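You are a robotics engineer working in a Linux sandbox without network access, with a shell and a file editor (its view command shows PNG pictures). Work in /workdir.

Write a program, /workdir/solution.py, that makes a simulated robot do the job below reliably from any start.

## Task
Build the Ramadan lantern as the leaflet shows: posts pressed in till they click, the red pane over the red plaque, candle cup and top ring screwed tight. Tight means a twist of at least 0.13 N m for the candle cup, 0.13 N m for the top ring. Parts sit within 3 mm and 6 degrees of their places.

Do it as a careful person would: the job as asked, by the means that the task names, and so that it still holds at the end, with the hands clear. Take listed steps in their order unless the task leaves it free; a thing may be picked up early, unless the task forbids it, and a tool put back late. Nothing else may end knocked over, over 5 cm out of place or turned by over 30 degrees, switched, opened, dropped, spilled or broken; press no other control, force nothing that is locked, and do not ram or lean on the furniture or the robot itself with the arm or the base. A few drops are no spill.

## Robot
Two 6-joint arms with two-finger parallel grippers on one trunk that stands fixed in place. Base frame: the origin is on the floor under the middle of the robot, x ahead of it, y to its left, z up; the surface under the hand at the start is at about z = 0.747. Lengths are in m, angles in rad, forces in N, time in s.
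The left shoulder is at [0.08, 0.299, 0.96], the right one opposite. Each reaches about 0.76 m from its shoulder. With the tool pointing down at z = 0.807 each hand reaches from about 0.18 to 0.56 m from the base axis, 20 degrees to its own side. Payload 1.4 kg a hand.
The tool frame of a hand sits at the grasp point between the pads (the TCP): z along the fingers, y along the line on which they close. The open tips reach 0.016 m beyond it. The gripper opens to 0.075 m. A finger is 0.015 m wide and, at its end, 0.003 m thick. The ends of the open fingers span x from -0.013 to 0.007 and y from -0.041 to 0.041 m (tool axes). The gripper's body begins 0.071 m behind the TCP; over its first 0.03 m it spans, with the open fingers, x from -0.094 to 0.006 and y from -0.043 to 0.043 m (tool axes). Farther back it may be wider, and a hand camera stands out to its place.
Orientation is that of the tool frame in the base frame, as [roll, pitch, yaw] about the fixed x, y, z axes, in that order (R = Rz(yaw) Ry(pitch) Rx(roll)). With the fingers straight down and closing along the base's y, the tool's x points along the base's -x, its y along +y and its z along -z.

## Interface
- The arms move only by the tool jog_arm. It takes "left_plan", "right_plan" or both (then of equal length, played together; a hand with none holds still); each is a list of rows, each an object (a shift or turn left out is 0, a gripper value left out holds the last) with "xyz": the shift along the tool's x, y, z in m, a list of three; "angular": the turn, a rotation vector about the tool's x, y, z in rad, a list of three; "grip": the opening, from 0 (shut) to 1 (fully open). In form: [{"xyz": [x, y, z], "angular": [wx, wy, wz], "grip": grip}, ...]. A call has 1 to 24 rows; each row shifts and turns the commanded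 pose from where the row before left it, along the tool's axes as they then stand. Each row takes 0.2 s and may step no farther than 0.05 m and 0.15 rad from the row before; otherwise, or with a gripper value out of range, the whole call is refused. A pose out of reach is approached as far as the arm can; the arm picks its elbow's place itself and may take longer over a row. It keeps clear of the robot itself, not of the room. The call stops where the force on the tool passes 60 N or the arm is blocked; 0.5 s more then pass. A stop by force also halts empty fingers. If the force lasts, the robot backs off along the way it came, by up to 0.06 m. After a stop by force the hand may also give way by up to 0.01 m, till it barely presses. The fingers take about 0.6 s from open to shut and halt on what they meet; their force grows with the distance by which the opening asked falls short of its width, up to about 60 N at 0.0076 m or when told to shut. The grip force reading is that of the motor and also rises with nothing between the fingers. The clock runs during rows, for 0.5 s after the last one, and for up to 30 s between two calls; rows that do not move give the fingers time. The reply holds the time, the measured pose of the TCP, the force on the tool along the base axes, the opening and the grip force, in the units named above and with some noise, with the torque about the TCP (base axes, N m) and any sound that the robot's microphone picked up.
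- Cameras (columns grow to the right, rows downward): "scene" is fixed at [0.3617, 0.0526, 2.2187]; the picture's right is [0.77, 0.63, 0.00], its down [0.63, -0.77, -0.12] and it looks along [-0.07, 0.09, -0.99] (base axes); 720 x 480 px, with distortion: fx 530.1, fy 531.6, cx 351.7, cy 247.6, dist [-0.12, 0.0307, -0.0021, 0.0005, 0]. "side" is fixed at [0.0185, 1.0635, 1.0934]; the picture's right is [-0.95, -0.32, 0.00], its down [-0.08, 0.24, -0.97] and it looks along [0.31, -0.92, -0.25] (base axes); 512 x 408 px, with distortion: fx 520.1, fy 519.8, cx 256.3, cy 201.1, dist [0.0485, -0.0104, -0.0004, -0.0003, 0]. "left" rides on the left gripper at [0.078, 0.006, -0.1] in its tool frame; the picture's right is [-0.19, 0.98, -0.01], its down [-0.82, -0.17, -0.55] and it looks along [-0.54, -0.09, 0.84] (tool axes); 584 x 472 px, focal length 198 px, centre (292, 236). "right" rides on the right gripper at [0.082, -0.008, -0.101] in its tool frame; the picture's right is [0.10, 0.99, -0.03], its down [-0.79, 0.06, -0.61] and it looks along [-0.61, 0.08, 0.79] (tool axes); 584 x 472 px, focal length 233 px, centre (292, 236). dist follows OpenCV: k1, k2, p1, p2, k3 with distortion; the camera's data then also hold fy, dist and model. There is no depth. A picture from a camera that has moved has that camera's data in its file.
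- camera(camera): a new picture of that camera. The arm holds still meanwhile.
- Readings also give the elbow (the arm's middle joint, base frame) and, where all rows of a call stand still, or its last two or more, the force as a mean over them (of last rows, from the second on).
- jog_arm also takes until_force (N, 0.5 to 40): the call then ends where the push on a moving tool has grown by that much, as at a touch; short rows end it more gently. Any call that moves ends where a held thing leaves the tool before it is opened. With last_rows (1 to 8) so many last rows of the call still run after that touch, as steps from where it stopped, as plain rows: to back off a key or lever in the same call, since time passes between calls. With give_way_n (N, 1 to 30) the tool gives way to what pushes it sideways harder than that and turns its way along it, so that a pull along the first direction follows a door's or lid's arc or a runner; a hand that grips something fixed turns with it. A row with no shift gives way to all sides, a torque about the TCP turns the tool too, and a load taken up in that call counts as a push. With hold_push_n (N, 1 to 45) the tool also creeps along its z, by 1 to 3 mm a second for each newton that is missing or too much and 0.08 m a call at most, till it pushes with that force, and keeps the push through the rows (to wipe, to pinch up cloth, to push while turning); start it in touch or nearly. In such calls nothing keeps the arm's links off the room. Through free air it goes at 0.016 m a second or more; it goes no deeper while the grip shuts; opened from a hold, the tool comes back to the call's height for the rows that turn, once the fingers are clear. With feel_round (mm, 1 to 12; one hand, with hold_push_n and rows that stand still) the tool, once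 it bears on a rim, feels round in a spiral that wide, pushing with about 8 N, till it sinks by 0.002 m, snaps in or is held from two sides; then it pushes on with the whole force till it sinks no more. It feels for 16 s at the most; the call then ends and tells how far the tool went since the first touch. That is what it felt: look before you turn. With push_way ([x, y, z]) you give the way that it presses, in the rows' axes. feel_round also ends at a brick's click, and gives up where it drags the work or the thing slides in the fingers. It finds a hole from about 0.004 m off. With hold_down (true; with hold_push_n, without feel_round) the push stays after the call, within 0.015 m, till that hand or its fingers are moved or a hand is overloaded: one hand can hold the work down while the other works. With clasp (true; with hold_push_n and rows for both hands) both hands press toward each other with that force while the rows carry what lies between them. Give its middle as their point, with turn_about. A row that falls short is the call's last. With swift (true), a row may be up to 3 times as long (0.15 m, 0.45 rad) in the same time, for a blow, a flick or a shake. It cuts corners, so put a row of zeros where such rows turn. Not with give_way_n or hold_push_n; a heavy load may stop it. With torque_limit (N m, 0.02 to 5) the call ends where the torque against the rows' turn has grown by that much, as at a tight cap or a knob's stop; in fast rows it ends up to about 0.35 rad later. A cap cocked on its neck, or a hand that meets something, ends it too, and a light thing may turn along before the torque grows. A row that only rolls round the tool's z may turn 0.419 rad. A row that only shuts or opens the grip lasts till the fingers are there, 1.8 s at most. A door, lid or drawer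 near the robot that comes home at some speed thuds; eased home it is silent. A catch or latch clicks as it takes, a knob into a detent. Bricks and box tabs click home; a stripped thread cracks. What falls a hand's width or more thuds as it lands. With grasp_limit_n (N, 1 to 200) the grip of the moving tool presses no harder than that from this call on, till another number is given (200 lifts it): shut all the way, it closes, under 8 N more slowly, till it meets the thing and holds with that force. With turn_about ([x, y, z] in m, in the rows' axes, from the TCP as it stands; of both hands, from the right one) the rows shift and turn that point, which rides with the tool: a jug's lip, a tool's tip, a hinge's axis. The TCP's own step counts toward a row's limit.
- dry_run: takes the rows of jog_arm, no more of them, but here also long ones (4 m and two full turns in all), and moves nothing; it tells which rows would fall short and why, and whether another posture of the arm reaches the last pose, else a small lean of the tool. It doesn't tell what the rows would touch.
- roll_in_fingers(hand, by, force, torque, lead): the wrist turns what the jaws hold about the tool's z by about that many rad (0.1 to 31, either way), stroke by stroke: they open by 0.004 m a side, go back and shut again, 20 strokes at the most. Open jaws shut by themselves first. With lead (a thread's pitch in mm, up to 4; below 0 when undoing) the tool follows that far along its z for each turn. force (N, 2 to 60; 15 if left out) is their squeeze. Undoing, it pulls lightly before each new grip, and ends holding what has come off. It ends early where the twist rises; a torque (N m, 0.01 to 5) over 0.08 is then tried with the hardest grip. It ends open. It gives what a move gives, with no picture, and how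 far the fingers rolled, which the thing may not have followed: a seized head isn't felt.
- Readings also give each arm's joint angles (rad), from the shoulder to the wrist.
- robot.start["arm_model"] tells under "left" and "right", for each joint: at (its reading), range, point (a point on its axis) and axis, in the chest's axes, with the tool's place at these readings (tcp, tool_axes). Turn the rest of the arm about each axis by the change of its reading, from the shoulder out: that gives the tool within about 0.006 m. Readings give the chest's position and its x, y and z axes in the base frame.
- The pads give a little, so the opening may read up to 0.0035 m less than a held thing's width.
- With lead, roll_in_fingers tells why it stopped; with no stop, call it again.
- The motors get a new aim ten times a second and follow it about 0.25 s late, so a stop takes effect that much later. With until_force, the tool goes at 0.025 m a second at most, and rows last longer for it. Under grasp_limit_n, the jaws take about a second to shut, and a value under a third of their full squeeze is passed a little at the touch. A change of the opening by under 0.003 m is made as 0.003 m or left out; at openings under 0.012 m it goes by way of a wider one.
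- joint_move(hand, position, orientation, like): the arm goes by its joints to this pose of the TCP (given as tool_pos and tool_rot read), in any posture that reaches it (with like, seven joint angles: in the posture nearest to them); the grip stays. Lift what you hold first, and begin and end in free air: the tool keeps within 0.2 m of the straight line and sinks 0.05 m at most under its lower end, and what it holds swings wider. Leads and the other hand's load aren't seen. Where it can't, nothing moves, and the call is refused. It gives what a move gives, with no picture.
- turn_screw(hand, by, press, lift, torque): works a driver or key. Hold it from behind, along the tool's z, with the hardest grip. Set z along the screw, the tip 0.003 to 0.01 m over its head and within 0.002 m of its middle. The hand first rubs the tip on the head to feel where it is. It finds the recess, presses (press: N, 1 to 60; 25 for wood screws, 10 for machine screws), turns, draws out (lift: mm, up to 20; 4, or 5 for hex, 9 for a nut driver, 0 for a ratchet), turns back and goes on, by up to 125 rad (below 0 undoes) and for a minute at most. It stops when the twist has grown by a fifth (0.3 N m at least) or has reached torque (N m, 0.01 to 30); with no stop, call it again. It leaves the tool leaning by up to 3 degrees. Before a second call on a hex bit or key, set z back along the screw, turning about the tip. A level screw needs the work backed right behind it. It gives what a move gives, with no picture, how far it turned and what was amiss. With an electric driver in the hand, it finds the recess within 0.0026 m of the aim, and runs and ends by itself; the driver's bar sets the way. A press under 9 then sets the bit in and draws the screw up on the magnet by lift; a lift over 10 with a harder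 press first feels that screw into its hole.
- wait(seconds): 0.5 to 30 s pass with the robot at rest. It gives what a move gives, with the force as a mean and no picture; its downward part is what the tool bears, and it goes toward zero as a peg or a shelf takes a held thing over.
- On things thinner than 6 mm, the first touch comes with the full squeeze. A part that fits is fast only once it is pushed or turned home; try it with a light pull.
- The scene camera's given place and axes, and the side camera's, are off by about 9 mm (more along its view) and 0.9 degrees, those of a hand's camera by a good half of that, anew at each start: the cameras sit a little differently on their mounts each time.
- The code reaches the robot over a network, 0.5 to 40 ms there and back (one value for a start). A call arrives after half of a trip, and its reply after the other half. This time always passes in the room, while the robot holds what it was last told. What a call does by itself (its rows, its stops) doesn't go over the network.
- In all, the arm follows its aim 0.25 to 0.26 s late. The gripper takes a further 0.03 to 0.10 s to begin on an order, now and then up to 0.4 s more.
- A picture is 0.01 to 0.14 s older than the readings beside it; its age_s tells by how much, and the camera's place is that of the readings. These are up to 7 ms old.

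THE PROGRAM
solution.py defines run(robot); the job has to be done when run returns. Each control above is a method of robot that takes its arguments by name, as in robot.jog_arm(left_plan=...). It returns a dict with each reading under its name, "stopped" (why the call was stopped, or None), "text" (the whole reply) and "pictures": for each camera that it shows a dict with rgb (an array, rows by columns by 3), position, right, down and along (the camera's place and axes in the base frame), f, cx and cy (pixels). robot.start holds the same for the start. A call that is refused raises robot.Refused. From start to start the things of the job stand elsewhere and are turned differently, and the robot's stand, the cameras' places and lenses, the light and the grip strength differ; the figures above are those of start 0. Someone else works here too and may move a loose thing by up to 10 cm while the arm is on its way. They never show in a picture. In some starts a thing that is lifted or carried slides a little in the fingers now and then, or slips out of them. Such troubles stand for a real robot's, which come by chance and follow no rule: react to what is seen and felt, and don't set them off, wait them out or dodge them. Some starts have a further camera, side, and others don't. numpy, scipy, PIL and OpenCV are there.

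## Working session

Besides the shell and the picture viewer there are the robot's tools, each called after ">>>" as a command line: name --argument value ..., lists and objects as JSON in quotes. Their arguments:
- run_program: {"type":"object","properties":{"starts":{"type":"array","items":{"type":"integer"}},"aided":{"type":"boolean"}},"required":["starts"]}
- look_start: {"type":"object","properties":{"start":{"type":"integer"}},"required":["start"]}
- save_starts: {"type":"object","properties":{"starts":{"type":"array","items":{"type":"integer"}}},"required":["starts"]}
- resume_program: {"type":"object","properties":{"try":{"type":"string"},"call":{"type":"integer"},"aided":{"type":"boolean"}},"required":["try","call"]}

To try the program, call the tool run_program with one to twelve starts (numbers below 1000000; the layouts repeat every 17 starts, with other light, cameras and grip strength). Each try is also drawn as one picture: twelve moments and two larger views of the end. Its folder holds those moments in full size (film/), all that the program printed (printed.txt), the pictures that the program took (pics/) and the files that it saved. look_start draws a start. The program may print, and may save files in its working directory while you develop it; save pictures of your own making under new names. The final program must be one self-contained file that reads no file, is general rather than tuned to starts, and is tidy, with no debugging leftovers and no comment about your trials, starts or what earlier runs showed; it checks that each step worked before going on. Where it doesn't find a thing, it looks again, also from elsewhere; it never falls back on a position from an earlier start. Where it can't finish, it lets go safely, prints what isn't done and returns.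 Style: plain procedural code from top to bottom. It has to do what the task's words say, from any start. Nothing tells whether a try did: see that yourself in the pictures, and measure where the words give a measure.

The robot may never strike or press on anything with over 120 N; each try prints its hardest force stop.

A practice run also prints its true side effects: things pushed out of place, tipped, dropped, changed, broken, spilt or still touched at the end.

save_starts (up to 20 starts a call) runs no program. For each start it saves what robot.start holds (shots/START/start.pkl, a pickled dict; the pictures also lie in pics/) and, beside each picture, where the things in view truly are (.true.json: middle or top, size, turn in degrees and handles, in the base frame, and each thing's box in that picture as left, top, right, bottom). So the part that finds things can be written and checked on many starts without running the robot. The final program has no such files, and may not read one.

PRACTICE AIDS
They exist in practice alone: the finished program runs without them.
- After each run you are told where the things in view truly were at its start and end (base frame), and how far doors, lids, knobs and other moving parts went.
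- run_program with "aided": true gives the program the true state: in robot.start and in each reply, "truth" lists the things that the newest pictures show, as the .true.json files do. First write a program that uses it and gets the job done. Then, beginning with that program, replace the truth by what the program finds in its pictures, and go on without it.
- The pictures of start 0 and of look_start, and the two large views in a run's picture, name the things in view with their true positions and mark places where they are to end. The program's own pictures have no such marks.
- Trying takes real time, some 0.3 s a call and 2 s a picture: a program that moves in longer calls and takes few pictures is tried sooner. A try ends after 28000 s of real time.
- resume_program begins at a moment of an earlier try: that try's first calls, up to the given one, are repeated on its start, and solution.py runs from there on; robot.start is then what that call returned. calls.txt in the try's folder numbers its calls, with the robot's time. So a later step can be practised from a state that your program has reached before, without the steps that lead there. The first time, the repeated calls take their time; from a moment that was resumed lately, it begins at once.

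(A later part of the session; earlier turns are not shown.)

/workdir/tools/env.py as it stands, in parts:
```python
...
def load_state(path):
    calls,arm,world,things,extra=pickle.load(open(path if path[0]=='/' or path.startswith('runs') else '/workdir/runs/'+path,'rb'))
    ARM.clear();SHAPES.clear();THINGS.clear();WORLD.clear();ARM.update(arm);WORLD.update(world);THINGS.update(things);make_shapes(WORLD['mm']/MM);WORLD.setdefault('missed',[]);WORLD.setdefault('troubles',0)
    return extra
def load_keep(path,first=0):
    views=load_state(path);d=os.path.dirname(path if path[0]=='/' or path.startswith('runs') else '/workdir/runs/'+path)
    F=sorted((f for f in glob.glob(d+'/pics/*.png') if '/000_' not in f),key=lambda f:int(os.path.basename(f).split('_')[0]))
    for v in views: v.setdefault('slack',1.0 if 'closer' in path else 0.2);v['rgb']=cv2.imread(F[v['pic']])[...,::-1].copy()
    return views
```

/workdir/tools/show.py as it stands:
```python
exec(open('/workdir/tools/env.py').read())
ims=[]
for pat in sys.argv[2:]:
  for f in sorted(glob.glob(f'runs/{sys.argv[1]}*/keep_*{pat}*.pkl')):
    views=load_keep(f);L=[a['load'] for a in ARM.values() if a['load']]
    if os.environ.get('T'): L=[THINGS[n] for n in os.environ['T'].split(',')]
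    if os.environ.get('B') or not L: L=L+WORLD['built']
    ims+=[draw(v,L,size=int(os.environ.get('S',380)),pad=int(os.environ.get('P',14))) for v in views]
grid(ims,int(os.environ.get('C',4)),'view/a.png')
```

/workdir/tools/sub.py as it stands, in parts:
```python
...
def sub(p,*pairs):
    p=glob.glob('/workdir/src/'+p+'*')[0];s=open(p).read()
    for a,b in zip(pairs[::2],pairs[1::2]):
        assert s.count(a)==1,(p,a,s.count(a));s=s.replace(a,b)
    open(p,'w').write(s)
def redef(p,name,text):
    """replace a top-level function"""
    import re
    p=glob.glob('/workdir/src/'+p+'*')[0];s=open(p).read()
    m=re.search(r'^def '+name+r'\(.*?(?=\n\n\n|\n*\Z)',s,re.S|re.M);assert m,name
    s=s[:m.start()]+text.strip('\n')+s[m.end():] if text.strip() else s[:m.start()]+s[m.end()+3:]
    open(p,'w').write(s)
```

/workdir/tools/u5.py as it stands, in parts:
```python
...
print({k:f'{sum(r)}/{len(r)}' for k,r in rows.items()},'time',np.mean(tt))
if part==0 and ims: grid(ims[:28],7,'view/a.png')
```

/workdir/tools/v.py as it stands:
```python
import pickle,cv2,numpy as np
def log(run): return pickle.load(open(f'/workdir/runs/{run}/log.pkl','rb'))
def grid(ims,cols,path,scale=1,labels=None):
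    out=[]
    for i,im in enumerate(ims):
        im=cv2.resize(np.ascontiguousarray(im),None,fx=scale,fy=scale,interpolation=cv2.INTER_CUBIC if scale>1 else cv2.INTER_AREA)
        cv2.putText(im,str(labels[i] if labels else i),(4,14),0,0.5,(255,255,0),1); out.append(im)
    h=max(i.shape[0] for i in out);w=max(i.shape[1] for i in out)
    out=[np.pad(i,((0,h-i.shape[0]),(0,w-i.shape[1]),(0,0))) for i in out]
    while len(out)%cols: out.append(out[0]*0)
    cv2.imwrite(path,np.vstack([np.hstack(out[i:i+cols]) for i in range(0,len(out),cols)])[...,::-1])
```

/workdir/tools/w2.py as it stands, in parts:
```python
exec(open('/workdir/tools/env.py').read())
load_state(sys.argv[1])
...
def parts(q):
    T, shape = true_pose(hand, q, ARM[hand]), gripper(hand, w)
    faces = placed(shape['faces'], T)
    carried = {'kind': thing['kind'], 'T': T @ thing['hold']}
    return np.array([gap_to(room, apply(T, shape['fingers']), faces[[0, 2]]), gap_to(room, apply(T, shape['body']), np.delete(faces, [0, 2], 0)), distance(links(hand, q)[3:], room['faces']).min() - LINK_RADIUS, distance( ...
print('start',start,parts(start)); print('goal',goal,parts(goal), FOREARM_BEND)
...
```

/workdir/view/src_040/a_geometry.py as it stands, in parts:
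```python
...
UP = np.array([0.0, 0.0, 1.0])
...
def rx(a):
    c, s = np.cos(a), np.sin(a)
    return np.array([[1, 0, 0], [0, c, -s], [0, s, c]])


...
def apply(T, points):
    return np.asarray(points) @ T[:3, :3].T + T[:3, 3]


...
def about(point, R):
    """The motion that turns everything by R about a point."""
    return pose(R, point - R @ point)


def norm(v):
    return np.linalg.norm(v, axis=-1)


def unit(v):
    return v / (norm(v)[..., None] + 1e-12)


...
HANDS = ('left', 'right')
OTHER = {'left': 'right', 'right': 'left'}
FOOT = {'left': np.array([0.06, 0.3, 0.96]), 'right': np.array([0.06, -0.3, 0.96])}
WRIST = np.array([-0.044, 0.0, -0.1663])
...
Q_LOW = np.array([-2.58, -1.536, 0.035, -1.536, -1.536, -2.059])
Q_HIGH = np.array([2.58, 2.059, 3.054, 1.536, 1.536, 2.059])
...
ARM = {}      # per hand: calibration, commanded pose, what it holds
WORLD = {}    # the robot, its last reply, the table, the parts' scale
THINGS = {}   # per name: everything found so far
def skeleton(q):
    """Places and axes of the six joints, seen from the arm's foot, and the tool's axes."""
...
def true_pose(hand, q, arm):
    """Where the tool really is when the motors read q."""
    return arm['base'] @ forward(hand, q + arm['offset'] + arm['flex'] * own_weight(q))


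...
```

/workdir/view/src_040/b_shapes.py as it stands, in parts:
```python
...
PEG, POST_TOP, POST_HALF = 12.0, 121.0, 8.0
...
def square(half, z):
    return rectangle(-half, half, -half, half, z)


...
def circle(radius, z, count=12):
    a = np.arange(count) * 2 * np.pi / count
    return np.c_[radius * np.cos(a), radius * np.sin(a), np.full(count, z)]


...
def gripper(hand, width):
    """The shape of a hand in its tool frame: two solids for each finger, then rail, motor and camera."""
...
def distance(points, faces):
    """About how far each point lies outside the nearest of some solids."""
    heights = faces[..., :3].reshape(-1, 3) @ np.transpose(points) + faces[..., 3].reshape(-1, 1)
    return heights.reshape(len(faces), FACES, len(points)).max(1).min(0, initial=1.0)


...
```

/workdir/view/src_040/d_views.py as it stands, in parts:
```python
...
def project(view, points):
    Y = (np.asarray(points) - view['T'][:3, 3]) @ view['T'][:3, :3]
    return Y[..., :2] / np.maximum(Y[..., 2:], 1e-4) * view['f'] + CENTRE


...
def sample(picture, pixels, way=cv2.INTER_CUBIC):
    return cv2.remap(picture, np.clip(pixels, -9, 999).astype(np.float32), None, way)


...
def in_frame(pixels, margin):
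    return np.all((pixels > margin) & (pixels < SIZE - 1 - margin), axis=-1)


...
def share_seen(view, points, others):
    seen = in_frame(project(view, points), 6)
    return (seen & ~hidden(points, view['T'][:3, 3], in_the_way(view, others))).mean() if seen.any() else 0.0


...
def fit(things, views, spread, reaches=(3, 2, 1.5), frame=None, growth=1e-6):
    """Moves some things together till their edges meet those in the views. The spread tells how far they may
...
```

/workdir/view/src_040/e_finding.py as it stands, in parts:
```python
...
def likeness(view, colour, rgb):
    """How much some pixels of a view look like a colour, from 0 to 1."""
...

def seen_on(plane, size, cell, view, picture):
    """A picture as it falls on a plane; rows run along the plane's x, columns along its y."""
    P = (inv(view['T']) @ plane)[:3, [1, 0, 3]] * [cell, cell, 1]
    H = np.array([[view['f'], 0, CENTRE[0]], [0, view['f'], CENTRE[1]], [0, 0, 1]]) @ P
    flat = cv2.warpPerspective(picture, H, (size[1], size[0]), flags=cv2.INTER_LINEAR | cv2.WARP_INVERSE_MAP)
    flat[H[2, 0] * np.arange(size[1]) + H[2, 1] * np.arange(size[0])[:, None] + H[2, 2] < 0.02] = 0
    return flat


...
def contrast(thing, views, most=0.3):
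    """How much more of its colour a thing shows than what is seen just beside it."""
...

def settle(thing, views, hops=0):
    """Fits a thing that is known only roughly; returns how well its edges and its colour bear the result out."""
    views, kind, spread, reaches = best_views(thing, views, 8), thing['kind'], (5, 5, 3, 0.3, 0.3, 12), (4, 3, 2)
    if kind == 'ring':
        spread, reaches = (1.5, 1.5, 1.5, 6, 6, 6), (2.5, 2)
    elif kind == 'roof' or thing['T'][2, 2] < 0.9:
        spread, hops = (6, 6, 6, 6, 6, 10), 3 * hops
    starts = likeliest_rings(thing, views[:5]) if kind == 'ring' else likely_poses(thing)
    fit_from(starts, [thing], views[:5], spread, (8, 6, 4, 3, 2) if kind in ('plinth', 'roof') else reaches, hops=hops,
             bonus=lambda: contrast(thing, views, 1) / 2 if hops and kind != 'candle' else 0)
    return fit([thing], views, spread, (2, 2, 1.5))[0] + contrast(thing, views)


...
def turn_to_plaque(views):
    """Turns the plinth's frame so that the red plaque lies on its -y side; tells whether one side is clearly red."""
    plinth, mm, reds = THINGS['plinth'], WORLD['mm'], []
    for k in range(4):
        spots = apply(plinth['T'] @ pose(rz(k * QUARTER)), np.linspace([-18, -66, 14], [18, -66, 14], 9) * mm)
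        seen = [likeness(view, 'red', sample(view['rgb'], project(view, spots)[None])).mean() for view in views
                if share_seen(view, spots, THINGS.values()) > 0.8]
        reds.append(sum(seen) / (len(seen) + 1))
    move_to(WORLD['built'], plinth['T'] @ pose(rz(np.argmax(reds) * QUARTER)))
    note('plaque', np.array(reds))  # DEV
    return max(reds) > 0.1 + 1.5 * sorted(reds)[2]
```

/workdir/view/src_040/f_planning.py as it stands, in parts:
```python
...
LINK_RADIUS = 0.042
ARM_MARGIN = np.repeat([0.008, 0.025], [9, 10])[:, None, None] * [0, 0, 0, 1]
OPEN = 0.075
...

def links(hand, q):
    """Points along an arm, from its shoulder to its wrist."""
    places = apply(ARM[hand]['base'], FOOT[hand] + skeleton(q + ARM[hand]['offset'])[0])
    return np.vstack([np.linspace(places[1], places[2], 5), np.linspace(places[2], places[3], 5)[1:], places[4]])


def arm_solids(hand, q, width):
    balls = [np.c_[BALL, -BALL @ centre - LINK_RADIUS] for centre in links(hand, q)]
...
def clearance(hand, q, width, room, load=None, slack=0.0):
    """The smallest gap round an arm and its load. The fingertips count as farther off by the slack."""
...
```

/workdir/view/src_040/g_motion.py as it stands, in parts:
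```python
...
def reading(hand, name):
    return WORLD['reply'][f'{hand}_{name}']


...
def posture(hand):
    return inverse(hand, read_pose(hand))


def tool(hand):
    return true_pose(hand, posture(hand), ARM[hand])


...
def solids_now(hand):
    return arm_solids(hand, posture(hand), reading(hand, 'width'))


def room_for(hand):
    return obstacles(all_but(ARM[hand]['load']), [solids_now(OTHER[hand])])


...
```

```bash
cd /workdir && cat > tools/w3.py <<'E'
exec(open('/workdir/tools/env.py').read())
import matplotlib; matplotlib.use('Agg'); import matplotlib.pyplot as plt
load_state(sys.argv[1])
fig,ax=plt.subplots(1,3,figsize=(16,6))
for h,c in zip(HANDS,'br'):
    q=posture(h); print(h,q,ARM[h]['aim'],reading(h,'width'), clearance(h,q,reading(h,'width'),room_for(h)))
    L=links(h,q); S=apply(tool(h),gripper(h,reading(h,'width'))['skin'])
    print('  links to other', (distance(L,solids_now(OTHER[h]))-LINK_RADIUS)*1000, 'hand to other', distance(S,solids_now(OTHER[h])).min()*1000, distance(S,solids_now(OTHER[h])[9:]).min()*1000)
    for a,(i,j) in zip(ax,((0,1),(0,2),(1,2))):
        a.plot(L[:,i],L[:,j],c+'o-'); a.plot(S[:,i],S[:,j],c+'.',ms=2); a.set_aspect('equal')
plt.tight_layout(); plt.savefig('view/a.png',dpi=80)
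E
python3 tools/w3.py runs/040_start106/state_trouble868.pkl; grep -l "leant" runs/0[3-4]*/log.txt; grep -h "leant" runs/03[5-9]*/log.txt runs/04*/log.txt | cut -c1-200; sed -n '/^#865/,/^#871/p' runs/040_start106/log.txt | cut -c1-260; grep -n "^86[5-9]\|^87[01]" runs/040_start106/calls.txt | cut -c1-200
```

```text
runs/037_start77/log.txt
runs/040_start106/log.txt
#924    >> {'stopped': 'stopped in row 19 (left hand): the held thing left the tool; the commanded pose is now the measured one', 'the left upper arm leant on something, up to 9 N': '', 'stopped in ro
#867    >> {'the left forearm leant on something, up to 5 N': ''}
#868    >> {'left hand out of reach, approached as far as the arm can': 'row 1 (row 1: the arm would meet the other arm; short by 0.011 m and 0.105 rad)', 'the left forearm leant on something, up to 8
#869    >> {'the right forearm leant on something, up to 8 N': ''}
#870    >> {'the right forearm leant on something, up to 8 N': ''}
#865    held 1 0.821 [-0.28 -2.47 -1.91] [ 0.5  -0.05 -0.3 ]
#867    >> {'the left forearm leant on something, up to 5 N': ''}
#868    >> {'left hand out of reach, approached as far as the arm can': 'row 1 (row 1: the arm would meet the other arm; short by 0.011 m and 0.105 rad)', 'the left forearm leant on something, up to 8 N': ''}
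Trouble: out of reach.
#868 == trouble868: sim 1588s real 2957s cpu 421s pics 221
#869    >> {'the right forearm leant on something, up to 8 N': ''}
#869 handover right [ 0.    0.   84.99] [-0.   -0.57 -0.82]
#870    >> {'the right forearm leant on something, up to 8 N': ''}
#879    held 1 0.629 [0.03 5.71 2.98] [0.37 0.24 0.38]
#887 gripped 0.015 F [-0.42  1.33  0.66] M [0.11, -0.07, -0.09] w 0.015
Trouble: no free way for the left arm.
#890 == trouble890: sim 1640s real 3054s cpu 438s pics 224
Trouble: no free way for the left arm.
#890 == trouble890: sim 1640s real 3056s cpu 439s pics 224
Trouble: no free way for the left arm.
#890 == trouble890: sim 1640s real 3059s cpu 442s pics 224
Trouble: no free way for the left arm.
Traceback (most recent call last):
  File "solution.py", line 2186, in persist
    step(*arguments)
    ~~~~^^^^^^^^^^^^
  File "solution.py", line 2208, in mount
    put_on(name)
    ~~~~~~^^^^^^
  File "solution.py", line 2045, in put_on
    seat = bring(hand, on_plinth(seats))
  File "solution.py", line 1937, in bring
    travel(hand, joints_for(hand, raised(T @ inv(thing['hold']), DEPTH[thing['kind']] * WORLD['mm'] + 0.02)))
    ~~~~~~^^^^^^^^^^^^^^^^^^^^^^^^^^^^^^^^^^^^^^^^^^^^^^^^^^^^^^^^^^^^^^^^^^^^^^^^^^^^^^^^^^^^^^^^^^^^^^^^^^^
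  File "solution.py", line 1566, in travel
    require(way, f'no free way for the {hand} arm')
    ~~~~~~~^^^^^^^^^^^^^^^^^^^^^^^^^^^^^^^^^^^^^^^^
  File "solution.py", line 1444, in require
    raise RuntimeError(trouble)
RuntimeError: no free way for the left arm

During handling of the above exception, another exception occurred:

Traceback (most recent call last):
  File "solution.py", line 2288, in run
    try: _run(Proxy(robot))
         ~~~~^^^^^^^^^^^^^^
  File "solution.py", line 2238, in run
    undone = build() if persist(survey, []) else ['whole lantern']
             ~~~~~^^
  File "solution.py", line 2226, in build
    done = persist(mount, name)
  File "solution.py", line 2191, in persist
    checkpoint(f"trouble{DEV['calls']}")  # DEV
    ~~~~~~~~~~^^^^^^^^^^^^^^^^^^^^^^^^^^
  File "solution.py", line 2266, in checkpoint
    if DEV['n'] > DEV['retries']: raise KeyError('too many troubles')
                                  ^^^^^^^^^^^^^^^^^^^^^^^^^^^^^^^^^^^
KeyError: 'too many troubles'

#890 == end: sim 1640s real 3062s cpu 445s pics 224
865:865 1575.8 s camera
866:866 1581.2 s jog_arm
867:867 1586.8 s jog_arm
868:868 1587.5 s jog_arm
869:869 1588.2 s jog_arm
870:870 1595.4 s jog_arm
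871:871 1596.1 s jog_armTraceback (most recent call last):
  File "/workdir/tools/w3.py", line 2, in <module>
    import matplotlib; matplotlib.use('Agg'); import matplotlib.pyplot as plt
    ^^^^^^^^^^^^^^^^^
ModuleNotFoundError: No module named 'matplotlib'
```

```bash
cd /workdir && cat > tools/w3.py <<'E'
exec(open('/workdir/tools/env.py').read())
load_state(sys.argv[1])
im=np.full((600,1500,3),255,np.uint8)
for h,c in zip(HANDS,((255,0,0),(0,0,255))):
    q=posture(h); print(h,q,ARM[h]['aim'],reading(h,'width'), clearance(h,q,reading(h,'width'),room_for(h)))
    L=links(h,q); S=apply(tool(h),gripper(h,reading(h,'width'))['skin'])
    print('  links to other', (distance(L,solids_now(OTHER[h]))-LINK_RADIUS)*1000, 'hand to other', distance(S,solids_now(OTHER[h])).min()*1000, distance(S,solids_now(OTHER[h])[9:]).min()*1000)
    for n,(i,j) in enumerate(((0,1),(0,2),(1,2))):
        o=np.array([0.2,0,1.05])
        P=lambda X:(np.c_[250+500*n+(X[:,i]-o[i])*700,300-(X[:,j]-o[j])*700]).astype(int)
        for p in P(L): cv2.circle(im,tuple(p),int(LINK_RADIUS*700),c,1)
        for p in P(S): cv2.circle(im,tuple(p),1,c,-1)
cv2.imwrite('view/a.png',im)
E
python3 tools/w3.py runs/040_start106/state_trouble868.pkl; ls runs/040_start106/film runs/040_start106/pics | tail -20; grep -n -B6 -A3 "leant" runs/037_start77/log.txt | cut -c1-200
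```

```text
left [-0.84  0.5   1.36  1.42  0.63  1.29] [-0.84  0.5   1.36  1.42  0.63  1.29] 0.0348 0.02323170400909952
  links to other [283.25 282.74 274.16 243.82 220.03 201.46 177.46 126.85 101.07  64.06] hand to other 43.21614155133957 48.23170400909952
right [ 0.53  1.29  1.04 -0.69  1.27  1.82] [ 0.53  1.29  1.05 -0.69  1.27  1.82] 0.0141 -0.0033063604068202246
  links to other [186.68 166.38 146.09 125.79  76.39  49.9    4.69  42.46  62.87  91.35] hand to other 30.713958715220645 118.82225585125083
886_left.json
886_left.png
896_right.json
896_right.png
899_right.json
899_right.png
901_right.json
901_right.png
922_left.json
922_left.png
924_left.json
924_left.png
926_left.json
926_left.png
936_left.json
936_left.png
938_left.json
938_left.png
940_left.json
940_left.png
382-#908 closer ring 0.641 [-13.64  55.75  -2.42] [  92.99   33.25 -138.61]
383-#908 option 7.429 left 133.807 [-2.24  2.78  2.58]
384-#911 pregrasp 0.623 0.3 [ 1.97 -1.24  0.29]
385-#912      home [3.3  5.15 0.35] [-9.8, 0.6, 0.1]
386-#921 gripped 0.022 F [2.48 0.05 0.52] M [-0.02, 0.25, -0.07] w 0.021
387-#923 putdown [0.37 0.15 0.77] [ 0.78  0.   -0.63]
388:#924    >> {'stopped': 'stopped in row 19 (left hand): the held thing left the tool; the commanded pose is now the measured one', 'the left upper arm leant on something, up to 9 N': '', 'stopped i
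389-Trouble: the ring has slipped out.
390-#924 == trouble924: sim 1588s real 2868s cpu 364s pics 223
391-#931 closer ring 0.293 [ 51.22  19.77 -33.45] [-64.81   9.03 -67.09]
```

View /workdir/view/a.png

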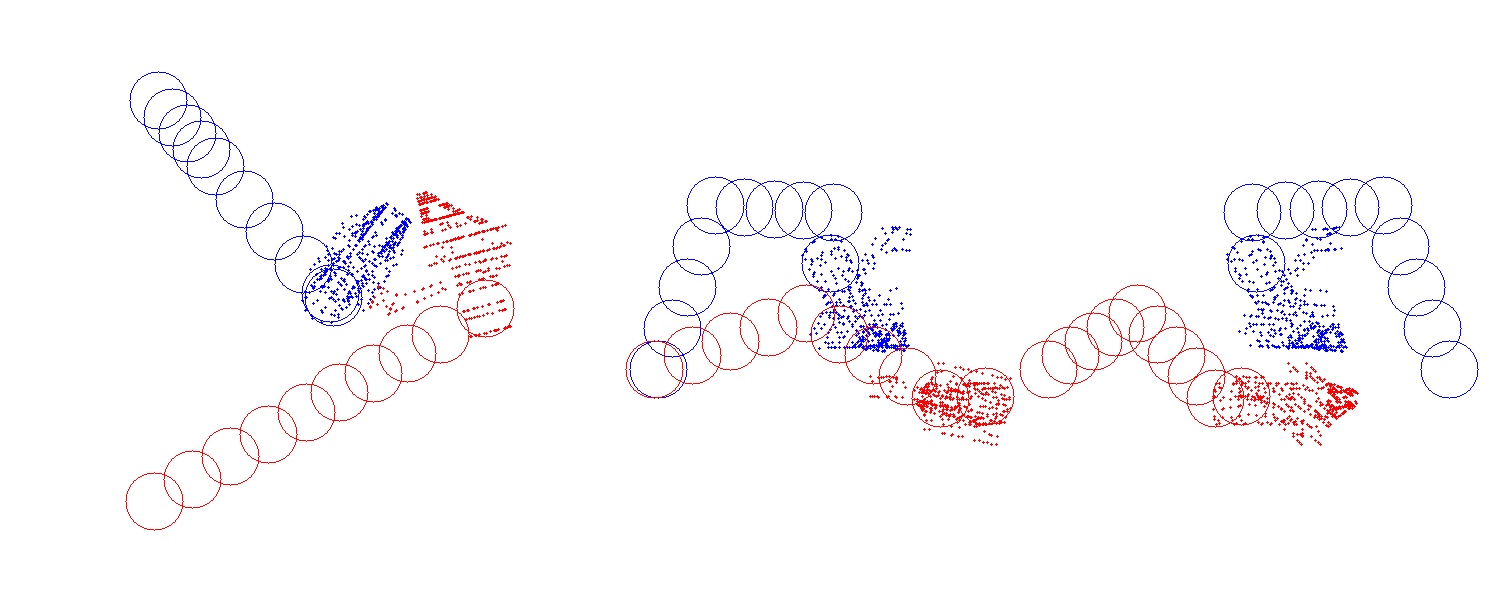

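```bash
cd /workdir && python3 - <<'E'
exec(open('/workdir/tools/env.py').read())
for f in ('runs/040_start106/state_trouble868.pkl','runs/037_start77/state_trouble924.pkl'):
    load_state(f)
    print(WORLD['reply']['text'])
    for h in HANDS: print(h,posture(h), FOOT[h]+skeleton(posture(h))[0][[2,3,5]])
print(WRIST,Q_LOW,Q_HIGH)
E
```

```text
time: 1587.5
left_tool_pos: [0.3997, 0.1204, 0.9994]
left_tool_rot: [3.108, -0.646, 0.979]
left_force: [5.0, 1.5, 2.9]
left_wrist_torque: [-0.08, -0.06, 0.04]
left_width: 0.0348
left_grasp_force: 0.1
left_joint angles: [0.838, 0.501, 0.0, 1.36, 1.422, 2.203, -1.29]
left_elbow: [0.158, 0.1909, 1.1922]
left hand out of reach, approached as far as the arm can: row 1 (row 1: the arm would meet the other arm; short by 0.011 m and 0.105 rad)
right_tool_pos: [0.4698, 0.138, 0.9112]
right_tool_rot: [1.595, -0.321, -2.918]
right_force: [-0.1, -0.4, 0.7]
right_wrist_torque: [-0.02, -0.03, -0.01]
right_width: 0.0141
right_grasp_force: 59.2
right_joint angles: [0.529, 1.29, 0.0, 1.044, -0.682, 0.298, 1.815]
right_elbow: [0.2961, -0.1619, 1.033]
left joints allow a turn about the tool's z of: [0.698, -1.222]
the left forearm leant on something, up to 8 N
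chest position: [0.0002, -0.0, 0.9601]
chest axes: [[1.0, 0.0, 0.0], [0.0, 1.0, 0.0], [0.0, 0.0, 1.0]]
left [-0.84  0.5   1.36  1.42  0.63  1.29] [[0.16 0.19 1.19]
 [0.33 0.   1.18]
 [0.32 0.01 1.11]]
right [ 0.53  1.29  1.04 -0.69  1.27  1.82] [[ 0.3  -0.16  1.03]
 [ 0.48 -0.05  0.91]
 [ 0.55 -0.01  0.9 ]]
time: 1587.9
left_tool_pos: [0.199, 0.14, 1.1524]
left_tool_rot: [3.044, 0.838, 2.103]
left_force: [0.8, -0.1, 3.4]
left_wrist_torque: [0.05, 0.0, -0.04]
left_width: 0.0
left_grasp_force: 43.6
left_joint angles: [0.846, -0.595, 0.0, 1.686, 1.21, 1.524, -0.129]
left_elbow: [-0.025, 0.3957, 1.179]
right_tool_pos: [0.286, -0.4863, 1.1015]
right_tool_rot: [3.14, 0.496, 2.443]
right_force: [0.1, 0.4, -0.8]
right_wrist_torque: [-0.04, -0.01, 0.01]
right_width: 0.075
right_grasp_force: 0.1
right_joint angles: [-0.689, -0.108, 0.0, 1.461, 1.293, 1.573, 0.007]
right_elbow: [0.0531, -0.294, 1.2219]
left joints allow a turn about the tool's z of: [2.094, -2.443]
the left upper arm leant on something, up to 9 N
chest position: [0.0001, -0.0001, 0.9601]
chest axes: [[1.0, 0.0, 0.0], [0.0, 1.0, 0.0], [0.0, 0.0, 1.0]]
stopped in row 19 (left hand): the held thing left the tool; the commanded pose is now the measured one
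left [-0.85 -0.59  1.68  1.21 -0.05  0.13] [[-0.02  0.4   1.18]
 [ 0.1   0.25  1.35]
 [ 0.14  0.21  1.3 ]]
right [-0.69 -0.11  1.46  1.29 -0.    0.01] [[ 0.05 -0.29  1.22]
 [ 0.23 -0.44  1.33]
 [ 0.25 -0.46  1.27]]
[-0.04  0.   -0.17] [-2.58 -1.54  0.04 -1.54 -1.54 -2.06] [2.58 2.06 3.05 1.54 1.54 2.06]
```

View /workdir/start0/pics/000_side.png

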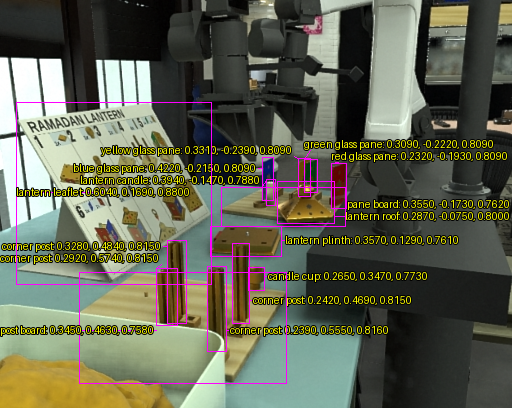

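```bash
cd /workdir && ls runs/040_start106 | grep -v "keep_\|state_"; ls runs/040_start106/film; cat runs/040_start106/printed.txt | head -20; cat start0/pics/000_side.json; ls shots | head -30; sed -n '1,/^def edges_near/p' src/d_views.py; sed -n '/^def place_views/,/^def /p' src/c_calibration.py
```

```text
calls.txt
film
film.png
log.txt
pics
printed.txt
solution.py
00_0s.png
01_47s.png
02_83s.png
03_168s.png
04_245s.png
05_394s.png
06_547s.png
07_800s.png
08_946s.png
09_1169s.png
10_1385s.png
11_1640s.png
built ['plinth', 'cup', 'candle', 'post 3', 'post 4', 'post 1']
e: the post 4 has slid in the jaws.
Trouble: the post 4 has slipped out.
Trouble: the post 2 has slipped out.
Trouble: out of reach.
Trouble: no free way for the left arm.
Trouble: no free way for the left arm.
Trouble: no free way for the left arm.
Trouble: no free way for the left arm.
Traceback (most recent call last):
RuntimeError: no free way for the left arm
During handling of the above exception, another exception occurred:
Traceback (most recent call last):
KeyError: 'too many troubles'

{"position": [0.0185, 1.0635, 1.0934], "right": [-0.9479, -0.3184, 0.0], "down": [-0.0812, 0.2416, -0.967], "along": [0.3079, -0.9166, -0.2548], "f": 520.1, "cx": 256.3, "cy": 201.1, "fy": 519.8, "dist": [0.0485, -0.0104, -0.0004, -0.0003, 0], "model": "radial", "age_s": 0.083}0
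1
10
11
12
13
14
15
16
17
19
2
20
21
23
24
25
26
28
29
3
34
38
4
41
42
43
46
5
51


# ---------------------------------------------------------------- views

def project(view, points):
    Y = (np.asarray(points) - view['T'][:3, 3]) @ view['T'][:3, :3]
    return Y[..., :2] / np.maximum(Y[..., 2:], 1e-4) * view['f'] + CENTRE


def rays(view, pixels):
    return unit(np.c_[(pixels - CENTRE) / view['f'], np.ones(len(pixels))] @ view['T'][:3, :3].T)


def sample(picture, pixels, way=cv2.INTER_CUBIC):
    return cv2.remap(picture, np.clip(pixels, -9, 999).astype(np.float32), None, way)


def place_views(views):
    for view in views:
        arm = ARM[view['hand']]
        view['T'] = true_pose(view['hand'], view['q'], arm) @ arm['mount']
        view['hands'] = arm_solids(OTHER[view['hand']], *view['other'])


def beside_gripper(view, margin):
    """A mask of the pixels that the camera's own hand leaves free."""
    mask = np.ones(SIZE[::-1], np.uint8)
    lens = {'T': ARM[view['hand']]['mount'], 'f': view['f']}
    for corners in gripper(view['hand'], view['width'])['solids'][:7]:
        hull = cv2.convexHull(project(lens, np.maximum(corners, [-1, -1, -0.13])).round().astype(np.int32))
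        cv2.fillConvexPoly(mask, hull, 0)
        cv2.polylines(mask, [hull], True, 0, 2 * margin)
    return mask


def in_frame(pixels, margin):
    return np.all((pixels > margin) & (pixels < SIZE - 1 - margin), axis=-1)


def in_the_way(view, others):
    """The solids that may hide something in a view: both hands, the furniture and the other things."""
    hand = placed(gripper(view['hand'], view['width'])['faces'], view['T'] @ inv(ARM[view['hand']]['mount']))
    return np.vstack([np.vstack([hand[:7], view['hands']]) - [0, 0, 0, 1.5 * MM],
                      WORLD['furniture'] + [0, 0, 0, 4 * MM], solids_of(others)])


def share_seen(view, points, others):
    seen = in_frame(project(view, points), 6)
    return (seen & ~hidden(points, view['T'][:3, 3], in_the_way(view, others))).mean() if seen.any() else 0.0


def skin(thing):
    return apply(thing['T'], SHAPES[thing['kind']]['skin'])


def middle(thing):
    own = SHAPES[thing['kind']]['skin']
    return apply(thing['T'], (own.min(0) + own.max(0)) / 2)


def all_but(*things):
    return [thing for thing in THINGS.values() if not any(thing is other for other in things)]


def best_views(thing, views, count):
    points, others = skin(thing)[::4], all_but(thing)
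    worth = np.array([share_seen(view, points, others) / norm(view['T'][:3, 3] - middle(thing)) for view in views])
    return [views[i] for i in np.argsort(-worth)[:count] if worth[i] > 0.25 * worth.max()]


# ---------------------------------------------------------------- fitting shapes to edges

UNITS = np.repeat([MM, np.pi / 180], 3)


def edges_near(view, things, reach, blockers):
```

```bash
cd /workdir && cat > tools/w4.py <<'E'
exec(open('/workdir/tools/env.py').read())
ims=[];C=[]
for f in sorted(glob.glob('runs/040_start10[0-9]/keep_*measure*.pkl')):
    views=load_state(f)
    for n,v in enumerate(views):
        o=OTHER[v['hand']]; q=v['other'][0]; L=links(o,q)
        Y=(L-v['T'][:3,3])@v['T'][:3,:3]
        ok=in_frame(project(v,L),30)&(Y[:,2]>0.05)
        C.append((ok[4:].sum()/norm(Y[8]),ok[4:].sum(),f,n,tuple(np.round(q,1))))
C.sort(reverse=True); seen=set()
for s,k,f,n,q in C:
    if k<6 or (f[:20],) in seen: continue
    seen.add((f[:20],)); v=load_keep(f)[n]; o=OTHER[v['hand']]; q=v['other'][0]; L=links(o,q)
    im=(255*(v['rgb']/255.)**0.6).astype(np.uint8).copy()
    for p in L:
        S=project(v,p+LINK_RADIUS*unit(np.random.default_rng(0).normal(size=(300,3))))
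        if ((p-v['T'][:3,3])@v['T'][:3,2])>0.06: cv2.polylines(im,[cv2.convexHull(S.round().astype(np.int32))],True,(0,255,0),1)
    for c in gripper(o,v['other'][1])['solids']:
        S=project(v,apply(true_pose(o,q,ARM[o]),c)); cv2.polylines(im,[cv2.convexHull(np.clip(S,-3000,3000).round().astype(np.int32))],True,(255,0,0),1)
    ims.append(im); print(f,n,q)
    if len(ims)==6: break
grid(ims,3,'view/a.png')
E
python3 tools/w4.py
```

```text
runs/040_start105/keep_0403_measure.pkl 0 [ 0.25  0.38  1.87  0.61  0.18 -0.45]
runs/040_start107/keep_0490_measure.pkl 0 [-0.9   0.12  2.2   0.59 -0.14  0.46]
runs/040_start108/keep_0412_measure.pkl 0 [ 0.71  0.25  2.05  0.35 -0.4   0.7 ]
runs/040_start104/keep_0311_measure.pkl 0 [0.74 0.69 1.34 1.1  0.04 0.11]
runs/040_start106/keep_0841_measure.pkl 0 [ 0.14  0.46  1.78  0.65 -1.31 -0.7 ]
runs/040_start103/keep_0562_measure.pkl 0 [-0.54  0.22  2.    0.74  0.19 -0.75]
```

View /workdir/view/a.png

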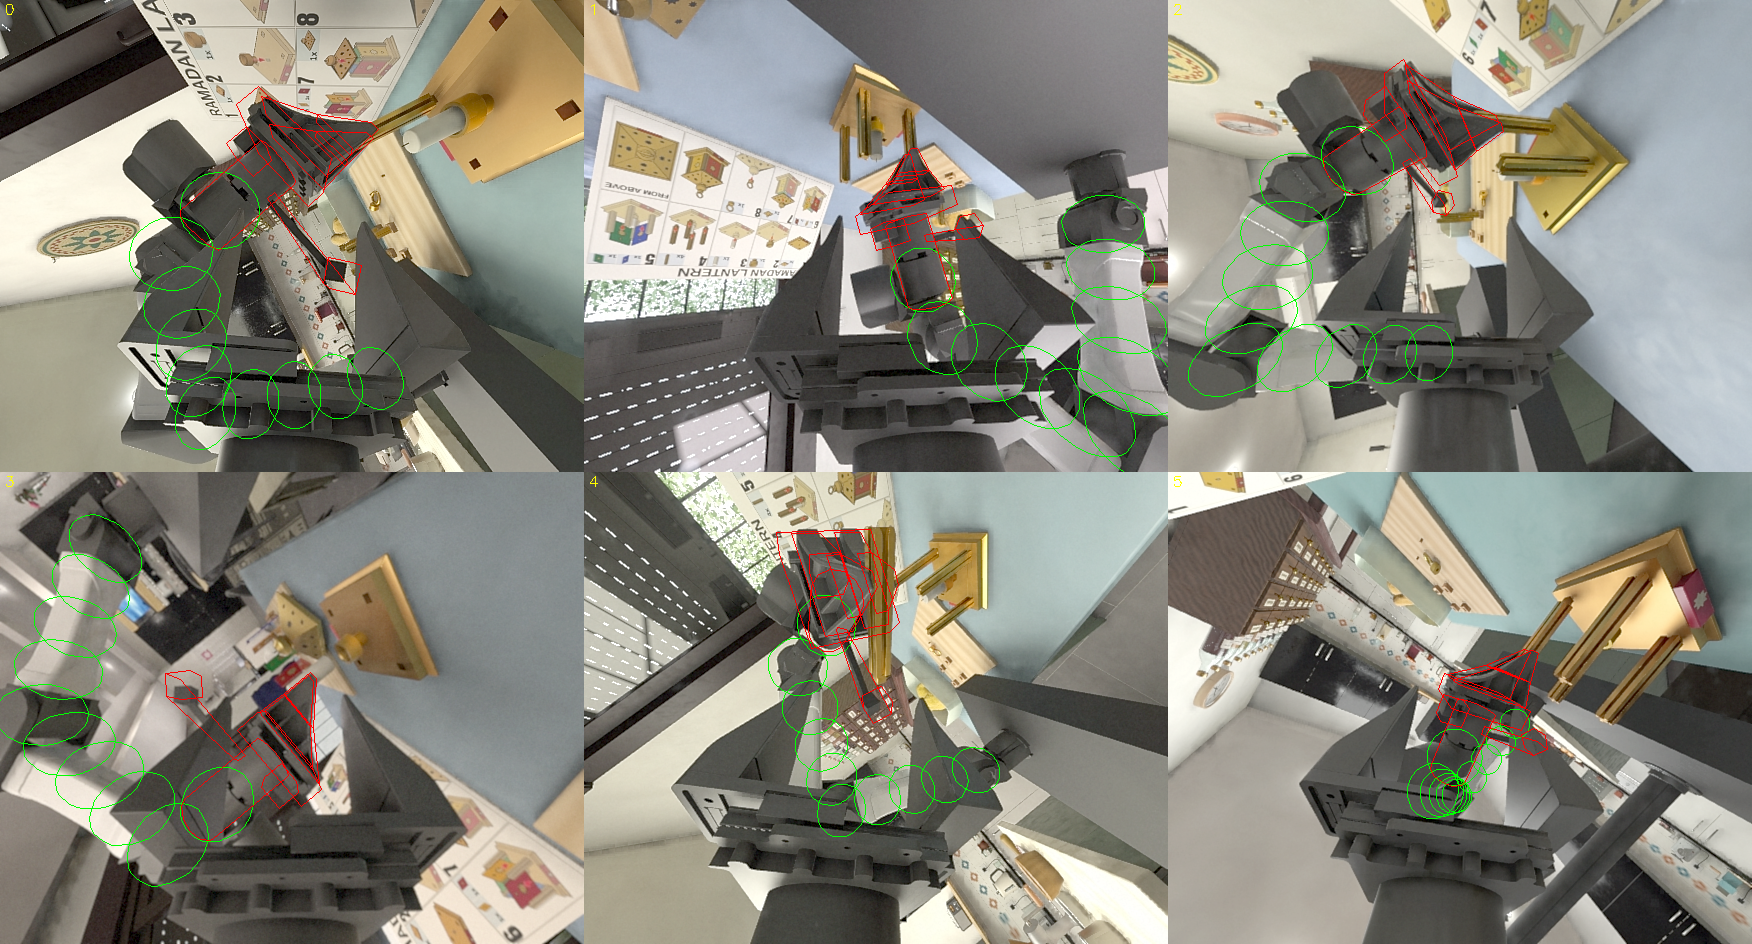

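```bash
cd /workdir && python3 - <<'E'
import sys; sys.path.insert(0,'/workdir/tools')
from sub import *
redef('f_','links','''def links(hand, q):
    """Points along an arm: the upper arm, the cranked forearm, the wrist and the motor that stands out from it."""
    (_, shoulder, elbow, knuckle, wrist, _), axes, _ = skeleton(q + ARM[hand]['offset'])
    crank = elbow + 0.06 * unit(np.cross(knuckle - elbow, axes[2]))
    points = [np.linspace(shoulder, elbow, 5), np.linspace(crank, knuckle, 5)[1:], wrist, wrist + 0.062 * axes[4]]
    return apply(ARM[hand]['base'], FOOT[hand] + np.vstack(points))
''')
sub('f_','[9, 10])','[9, 11])','links(hand, q)[3:]','links(hand, q)[4:]')
sub('e_','''def seen_on(plane,''','''def tint_at(view, colour, points):
    return likeness(view, colour, sample(view['rgb'], project(view, points)[None])).mean()


def seen_on(plane,''',
'''        seen = [likeness(view, 'red', sample(view['rgb'], project(view, spots)[None])).mean() for view in views
                if share_seen(view, spots, THINGS.values()) > 0.8]
''','''        seen = [tint_at(view, 'red', spots) for view in views if share_seen(view, spots, THINGS.values()) > 0.8]
''',
'''    return fit([thing], views, spread, (2, 2, 1.5))[0] + contrast(thing, views)
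''','''    if kind == 'post' and thing['T'][2, 2] < 0.9:
        find_peg(thing, views)
    return fit([thing], views, spread, (2, 2, 1.5))[0] + contrast(thing, views)
''',
'''def settle(thing,''','''def find_peg(post, views):
    """Turns a lying post's pose end for end if it is beyond the other end of its shaft that the views show brass."""
    peg = np.vstack([square(2, 3), square(2, 6)]) * WORLD['mm']
    ends = [post['T'] @ about((PEG + POST_TOP) / 2 * WORLD['mm'] * UP, rx(turn)) for turn in (0, np.pi)]
    post['T'] = max(ends, key=lambda T: sum(np.sqrt(tint_at(view, 'brass', apply(T, peg))) for view in views))


def settle(thing,''')
E
grep -n "def links" -A8 src/f_planning.py; sed -i 's/links(hand, q)\[3:\]/links(hand, q)[4:]/' tools/w2.py; python3 tools/w3.py runs/040_start106/state_trouble868.pkl; python3 tools/w4.py >/dev/null; python3 - <<'E'
import cv2; im=cv2.imread('/workdir/view/a.png'); cv2.imwrite('/workdir/view/a.png',cv2.hconcat([im[:472,:584],im[:472,1168:]]))
E
```

```text
15:def links(hand, q):
16-    """Points along an arm: the upper arm, the cranked forearm, the wrist and the motor that stands out from it."""
17-    (_, shoulder, elbow, knuckle, wrist, _), axes, _ = skeleton(q + ARM[hand]['offset'])
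18-    crank = elbow + 0.06 * unit(np.cross(knuckle - elbow, axes[2]))
19-    points = [np.linspace(shoulder, elbow, 5), np.linspace(crank, knuckle, 5)[1:], wrist, wrist + 0.062 * axes[4]]
20-    return apply(ARM[hand]['base'], FOOT[hand] + np.vstack(points))
21-
22-
23-def arm_solids(hand, q, width):
left [-0.84  0.5   1.36  1.42  0.63  1.29] [-0.84  0.5   1.36  1.42  0.63  1.29] 0.0348 -0.021776270377079597
  links to other [283.25 282.74 274.16 243.82 220.03 246.32 193.87 132.92  82.37  46.92   3.22] hand to other 40.73816749443425 40.73816749443425
right [ 0.53  1.29  1.04 -0.69  1.27  1.82] [ 0.53  1.29  1.05 -0.69  1.27  1.82] 0.0141 -0.021776270377079597
  links to other [186.68 166.38 146.09 125.79  69.4    3.22   6.91  45.59  62.87  91.35  92.2 ] hand to other 30.713958715220645 113.1011877123822
```

View /workdir/view/a.png

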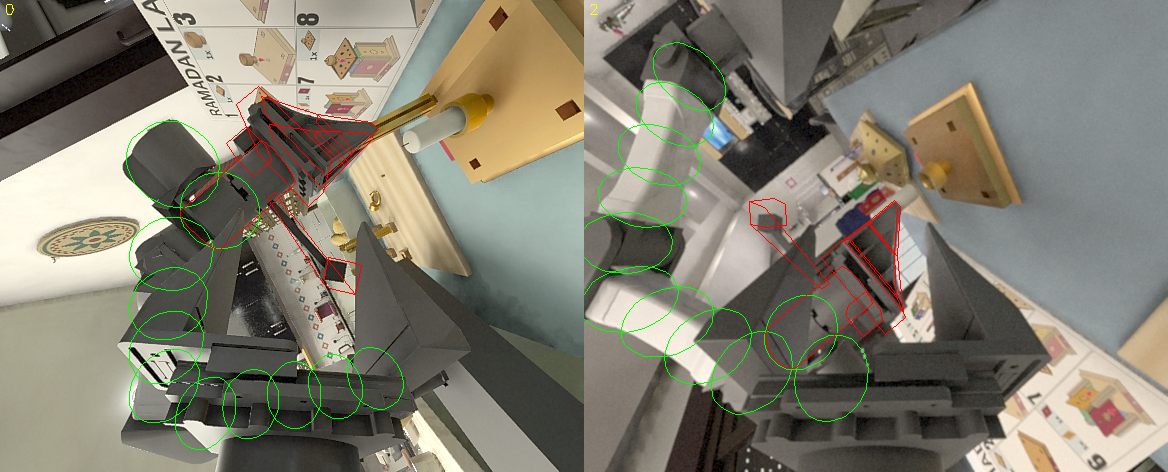

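```bash
cd /workdir && sed -n '/== roof/,$p' runs/040_start110/log.txt | grep -v "^    \|^  File\|^Traceback\|^$\|^During\|lantern \|press\|held 0" | cut -c1-200 | head -50; echo; sed -n '/== cup/,/== candle/p' runs/040_start100/log.txt | grep -v "^    \|^  File\|^Traceback\|^$\|^During\|lantern \|press\|held 0" | cut -c1-200 | head -40
```

```text
#922 == roof: sim 1457s real 2751s cpu 305s pics 217
#933 closer ring 1.061 [0.26 0.71 1.98] [-1.21  1.69  2.17]
#933 option 11.994 left 74.424 [-3.83  2.66  7.3 ]
#936 pregrasp 0.971 0.3 [-1.01 -0.12  0.41]
#945      home [-2.06  0.08  1.11] [2.6, 2.0, 6.1]
#948 gripped 0.023 F [ 0.15 -3.17  9.15] M [-0.09, 0.01, -0.03] w 0.015
Trouble: the ring isn't in the jaws.
#948 == trouble948: sim 1498s real 2826s cpu 311s pics 221
#957 closer ring 1.048 [0.83 6.58 0.87] [16.22 17.32 -0.9 ]
#957 option 18.548 left 96.24 [-3.33  3.48  5.47]
#960 pregrasp 0.96 0.3 [ 1.81 -0.57  0.22]
#967 gripped 0.023 F [0.76 0.57 3.  ] M [0.08, 0.02, -0.02] w 0.0
Trouble: the ring isn't in the jaws.
#967 == trouble967: sim 1534s real 2907s cpu 322s pics 225
#977 closer ring 1.046 [-5.82 19.99  1.55] [  5.91   3.96 -13.25]
Trouble: no hand can take the ring.
#977 == trouble977: sim 1552s real 2960s cpu 329s pics 228
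#983 closer ring 1.136 [-0.88  1.   -0.89] [-0.93  0.35 -0.1 ]
Trouble: no hand can take the ring.
#983 == trouble983: sim 1569s real 2984s cpu 340s pics 231
#991 closer ring 1.111 [ 0.86  0.18 -0.2 ] [-0.34  0.17 -2.58]
Trouble: no hand can take the ring.
#991 == trouble991: sim 1632s real 3076s cpu 386s pics 234
#998 closer ring 1.083 [0.69 0.01 0.56] [-0.34  0.17  0.56]
Trouble: no hand can take the ring.
RuntimeError: no hand can take the ring
KeyError: 'too many troubles'
#998 == end: sim 1668s real 3123s cpu 406s pics 237

#278 == cup: sim 429s real 962s cpu 117s pics 67
#289 closer candle 0.677 [-0.24  3.58 -2.73] [ -0.     0.09 -30.85]
Trouble: no hand can take the candle.
#289 == trouble289: sim 455s real 1087s cpu 142s pics 70
#295 closer candle 0.712 [ 0.31 12.57  8.75] [-0.43  0.4  20.72]
Trouble: no hand can take the candle.
#295 == trouble295: sim 488s real 1190s cpu 168s pics 73
#301 closer candle 0.463 [ -2.21 -12.36  -3.85] [-1.14  1.25 22.13]
#314    try candle [789.94 636.34 786.57] 0.267 0.004
#314    try candle [661.58 625.62 743.45] 0.477 0.151
#314    try candle [598.56 517.43 786.47] 0.698 0.3
#314    try candle [624.37 614.49 780.55] 0.226 0.104
#321 closer candle 0.351 [-0.74 -5.44  2.83] [-1.97  1.32 42.78]
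#334    try candle [632.35 622.96 775.45] 0.247 0.076
#334    try candle [640.3  604.61 777.04] 0.595 0.131
#334    try candle [324.29 617.5  789.36] 0.227 0.097
#334    try candle [372.05 390.75 784.58] 0.466 0.024
#334    try candle [262.97 610.49 766.46] 0.358 0.11
#334    try candle [599.26 525.03 786.91] 0.767 0.3
#340 closer candle 0.404 [ 3.23 13.25 -2.66] [ 0.03  0.17 -5.3 ]
#352    try candle [306.05 381.86 775.18] 0.433 0.051
#352    try candle [560.13  88.31 775.67] 0.552 0.059
#352    try candle [295.31 312.4  790.95] 0.296 -0.006
#352    try candle [268.41 379.09 776.23] 0.067 0.014
#352    try candle [561.03  99.63 772.34] 0.564 0.107
#352    try candle [298.75 341.09 790.95] 0.435 0.042
#352    try candle [598.11 376.22 789.01] 0.102 0.027
#352    try candle [263.47 383.18 774.39] 0.158 0.019
#352    try candle [291.86 286.98 785.12] 0.251 -0.023
#352    try candle [249.88 382.51 788.09] 0.071 0.037
#352    try candle [266.04 383.17 769.89] 0.25 0.018
#352    try candle [561.25 199.41 788.19] 0.241 0.008
#366    try candle [268.2  134.79 777.  ] 0.077 0.03
#366    try candle [ 516.69 -123.61  781.89] 0.649 0.143
#366    try candle [ 442.64 -230.78  785.53] 0.295 0.062
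#366    try candle [ 186.43 -213.26  789.93] 0.19 0.032
#366    try candle [ 518.8  -110.33  779.45] 0.718 0.179
#374 closer candle 0.69 [ 5.03 32.8   2.36] [ -2.16  -6.87 172.53]
#374 option 1.754 right 48.408 [-0.64  3.66 38.3 ]
#377 pregrasp 0.266 -0.054 [-3.18  0.56 -0.07]
```

```bash
cd /workdir && grep "try candle" runs/040_start100/log.txt | sed -n 1,12p | cut -c1-100; sed -n '/^#377/,/== candle/p' runs/040_start100/log.txt | grep -v "lantern \|press\|held 0" | cut -c1-150 | head -20; T=candle P=50 S=300 C=6 python3 tools/show.py 040_start100 closercandle; cat tools/det2.py
```

```text
#88    try candle [590.14 461.82 792.69] 0.742 0.006
#88    try candle [321.98 503.51 789.23] 0.171 0.018
#88    try candle [325.87 545.07 793.75] 0.135 0.004
#314    try candle [789.94 636.34 786.57] 0.267 0.004
#314    try candle [661.58 625.62 743.45] 0.477 0.151
#314    try candle [598.56 517.43 786.47] 0.698 0.3
#314    try candle [624.37 614.49 780.55] 0.226 0.104
#334    try candle [632.35 622.96 775.45] 0.247 0.076
#334    try candle [640.3  604.61 777.04] 0.595 0.131
#334    try candle [324.29 617.5  789.36] 0.227 0.097
#334    try candle [372.05 390.75 784.58] 0.466 0.024
#334    try candle [262.97 610.49 766.46] 0.358 0.11
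#377 pregrasp 0.266 -0.054 [-3.18  0.56 -0.07]
Trouble: the candle is no longer there.
#377 == trouble377: sim 722s real 1489s cpu 220s pics 110
#384 closer candle 0.545 [3.23 1.71 2.34] [ 0.71 -0.12  0.13]
#396    try candle [ 716.32 -332.08  793.07] 0.073 0.003
#396    try candle [315.45 -98.08 779.99] 0.13 0.015
#396    try candle [ 385.39 -262.04  790.69] 0.202 -0.025
#396    try candle [ 719.69 -228.01  770.82] 0.079 -0.005
#396    try candle [315.21 -82.2  765.65] 0.161 0.007
#396    try candle [ 379.88 -239.01  788.27] 0.206 0.009
#396    try candle [ 355.68 -334.22  776.48] 0.176 0.04
#396    try candle [530.11 -89.46 775.24] 0.493 0.159
#396    try candle [ 433.11 -327.66  790.35] 0.108 0.033
#396    try candle [ 318.63 -117.26  776.98] 0.107 0.036
#396    try candle [ 439.61 -305.2   757.63] 0.263 0.089
#396    try candle [ 458.7  -327.23  792.76] 0.148 0.011
#408    try candle [167.35 -30.55 774.46] 0.153 0.02
#408    try candle [560.21  72.88 770.42] 0.534 0.149
#408    try candle [ 227.46 -197.14  781.73] 0.247 0.041
#408    try candle [ 525.3  -146.8   785.78] 0.335 0.085
exec(open('/workdir/tools/env.py').read())
VERB[0]=int(os.environ.get('V',0))
for d in sys.argv[1:]:
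    true={}
    for n in PARTS:
        F=sorted(glob.glob(f"{d}/keep_*closer{n.replace(' ','')}.pkl"))
        for f in F:
            load_state(f)
            if not THINGS[n].get('gone') or len(F)==1 or 1: true.setdefault(n.split()[0],[]).append(middle(THINGS[n]))
    views=load_keep(glob.glob(d+'/keep_*survey.pkl')[0]);load_state(d+'/state_survey.pkl');place_views(views)
    old={n:THINGS.pop(n,None) for n in PARTS};t=time.time()
    find_parts(PARTS, views, bench())
    find_parts([name for name in PARTS if name not in THINGS or THINGS[name]['gone']], views, bench())
    def rep(T):
        out=[]
        for n in PARTS:
            if not T.get(n): out.append(n+' MISSING');continue
            e=min([norm(middle(T[n])-p) for p in true.get(n.split()[0],[])] or [np.nan])*1000
            if not e<15 or T[n]['score']<0.78: out.append(f"{n} {T[n]['score']:.2f} e{e:.0f}")
        return out
    print(d[5:],round(time.time()-t),'old',rep(old),'new',rep(THINGS),flush=True)
```

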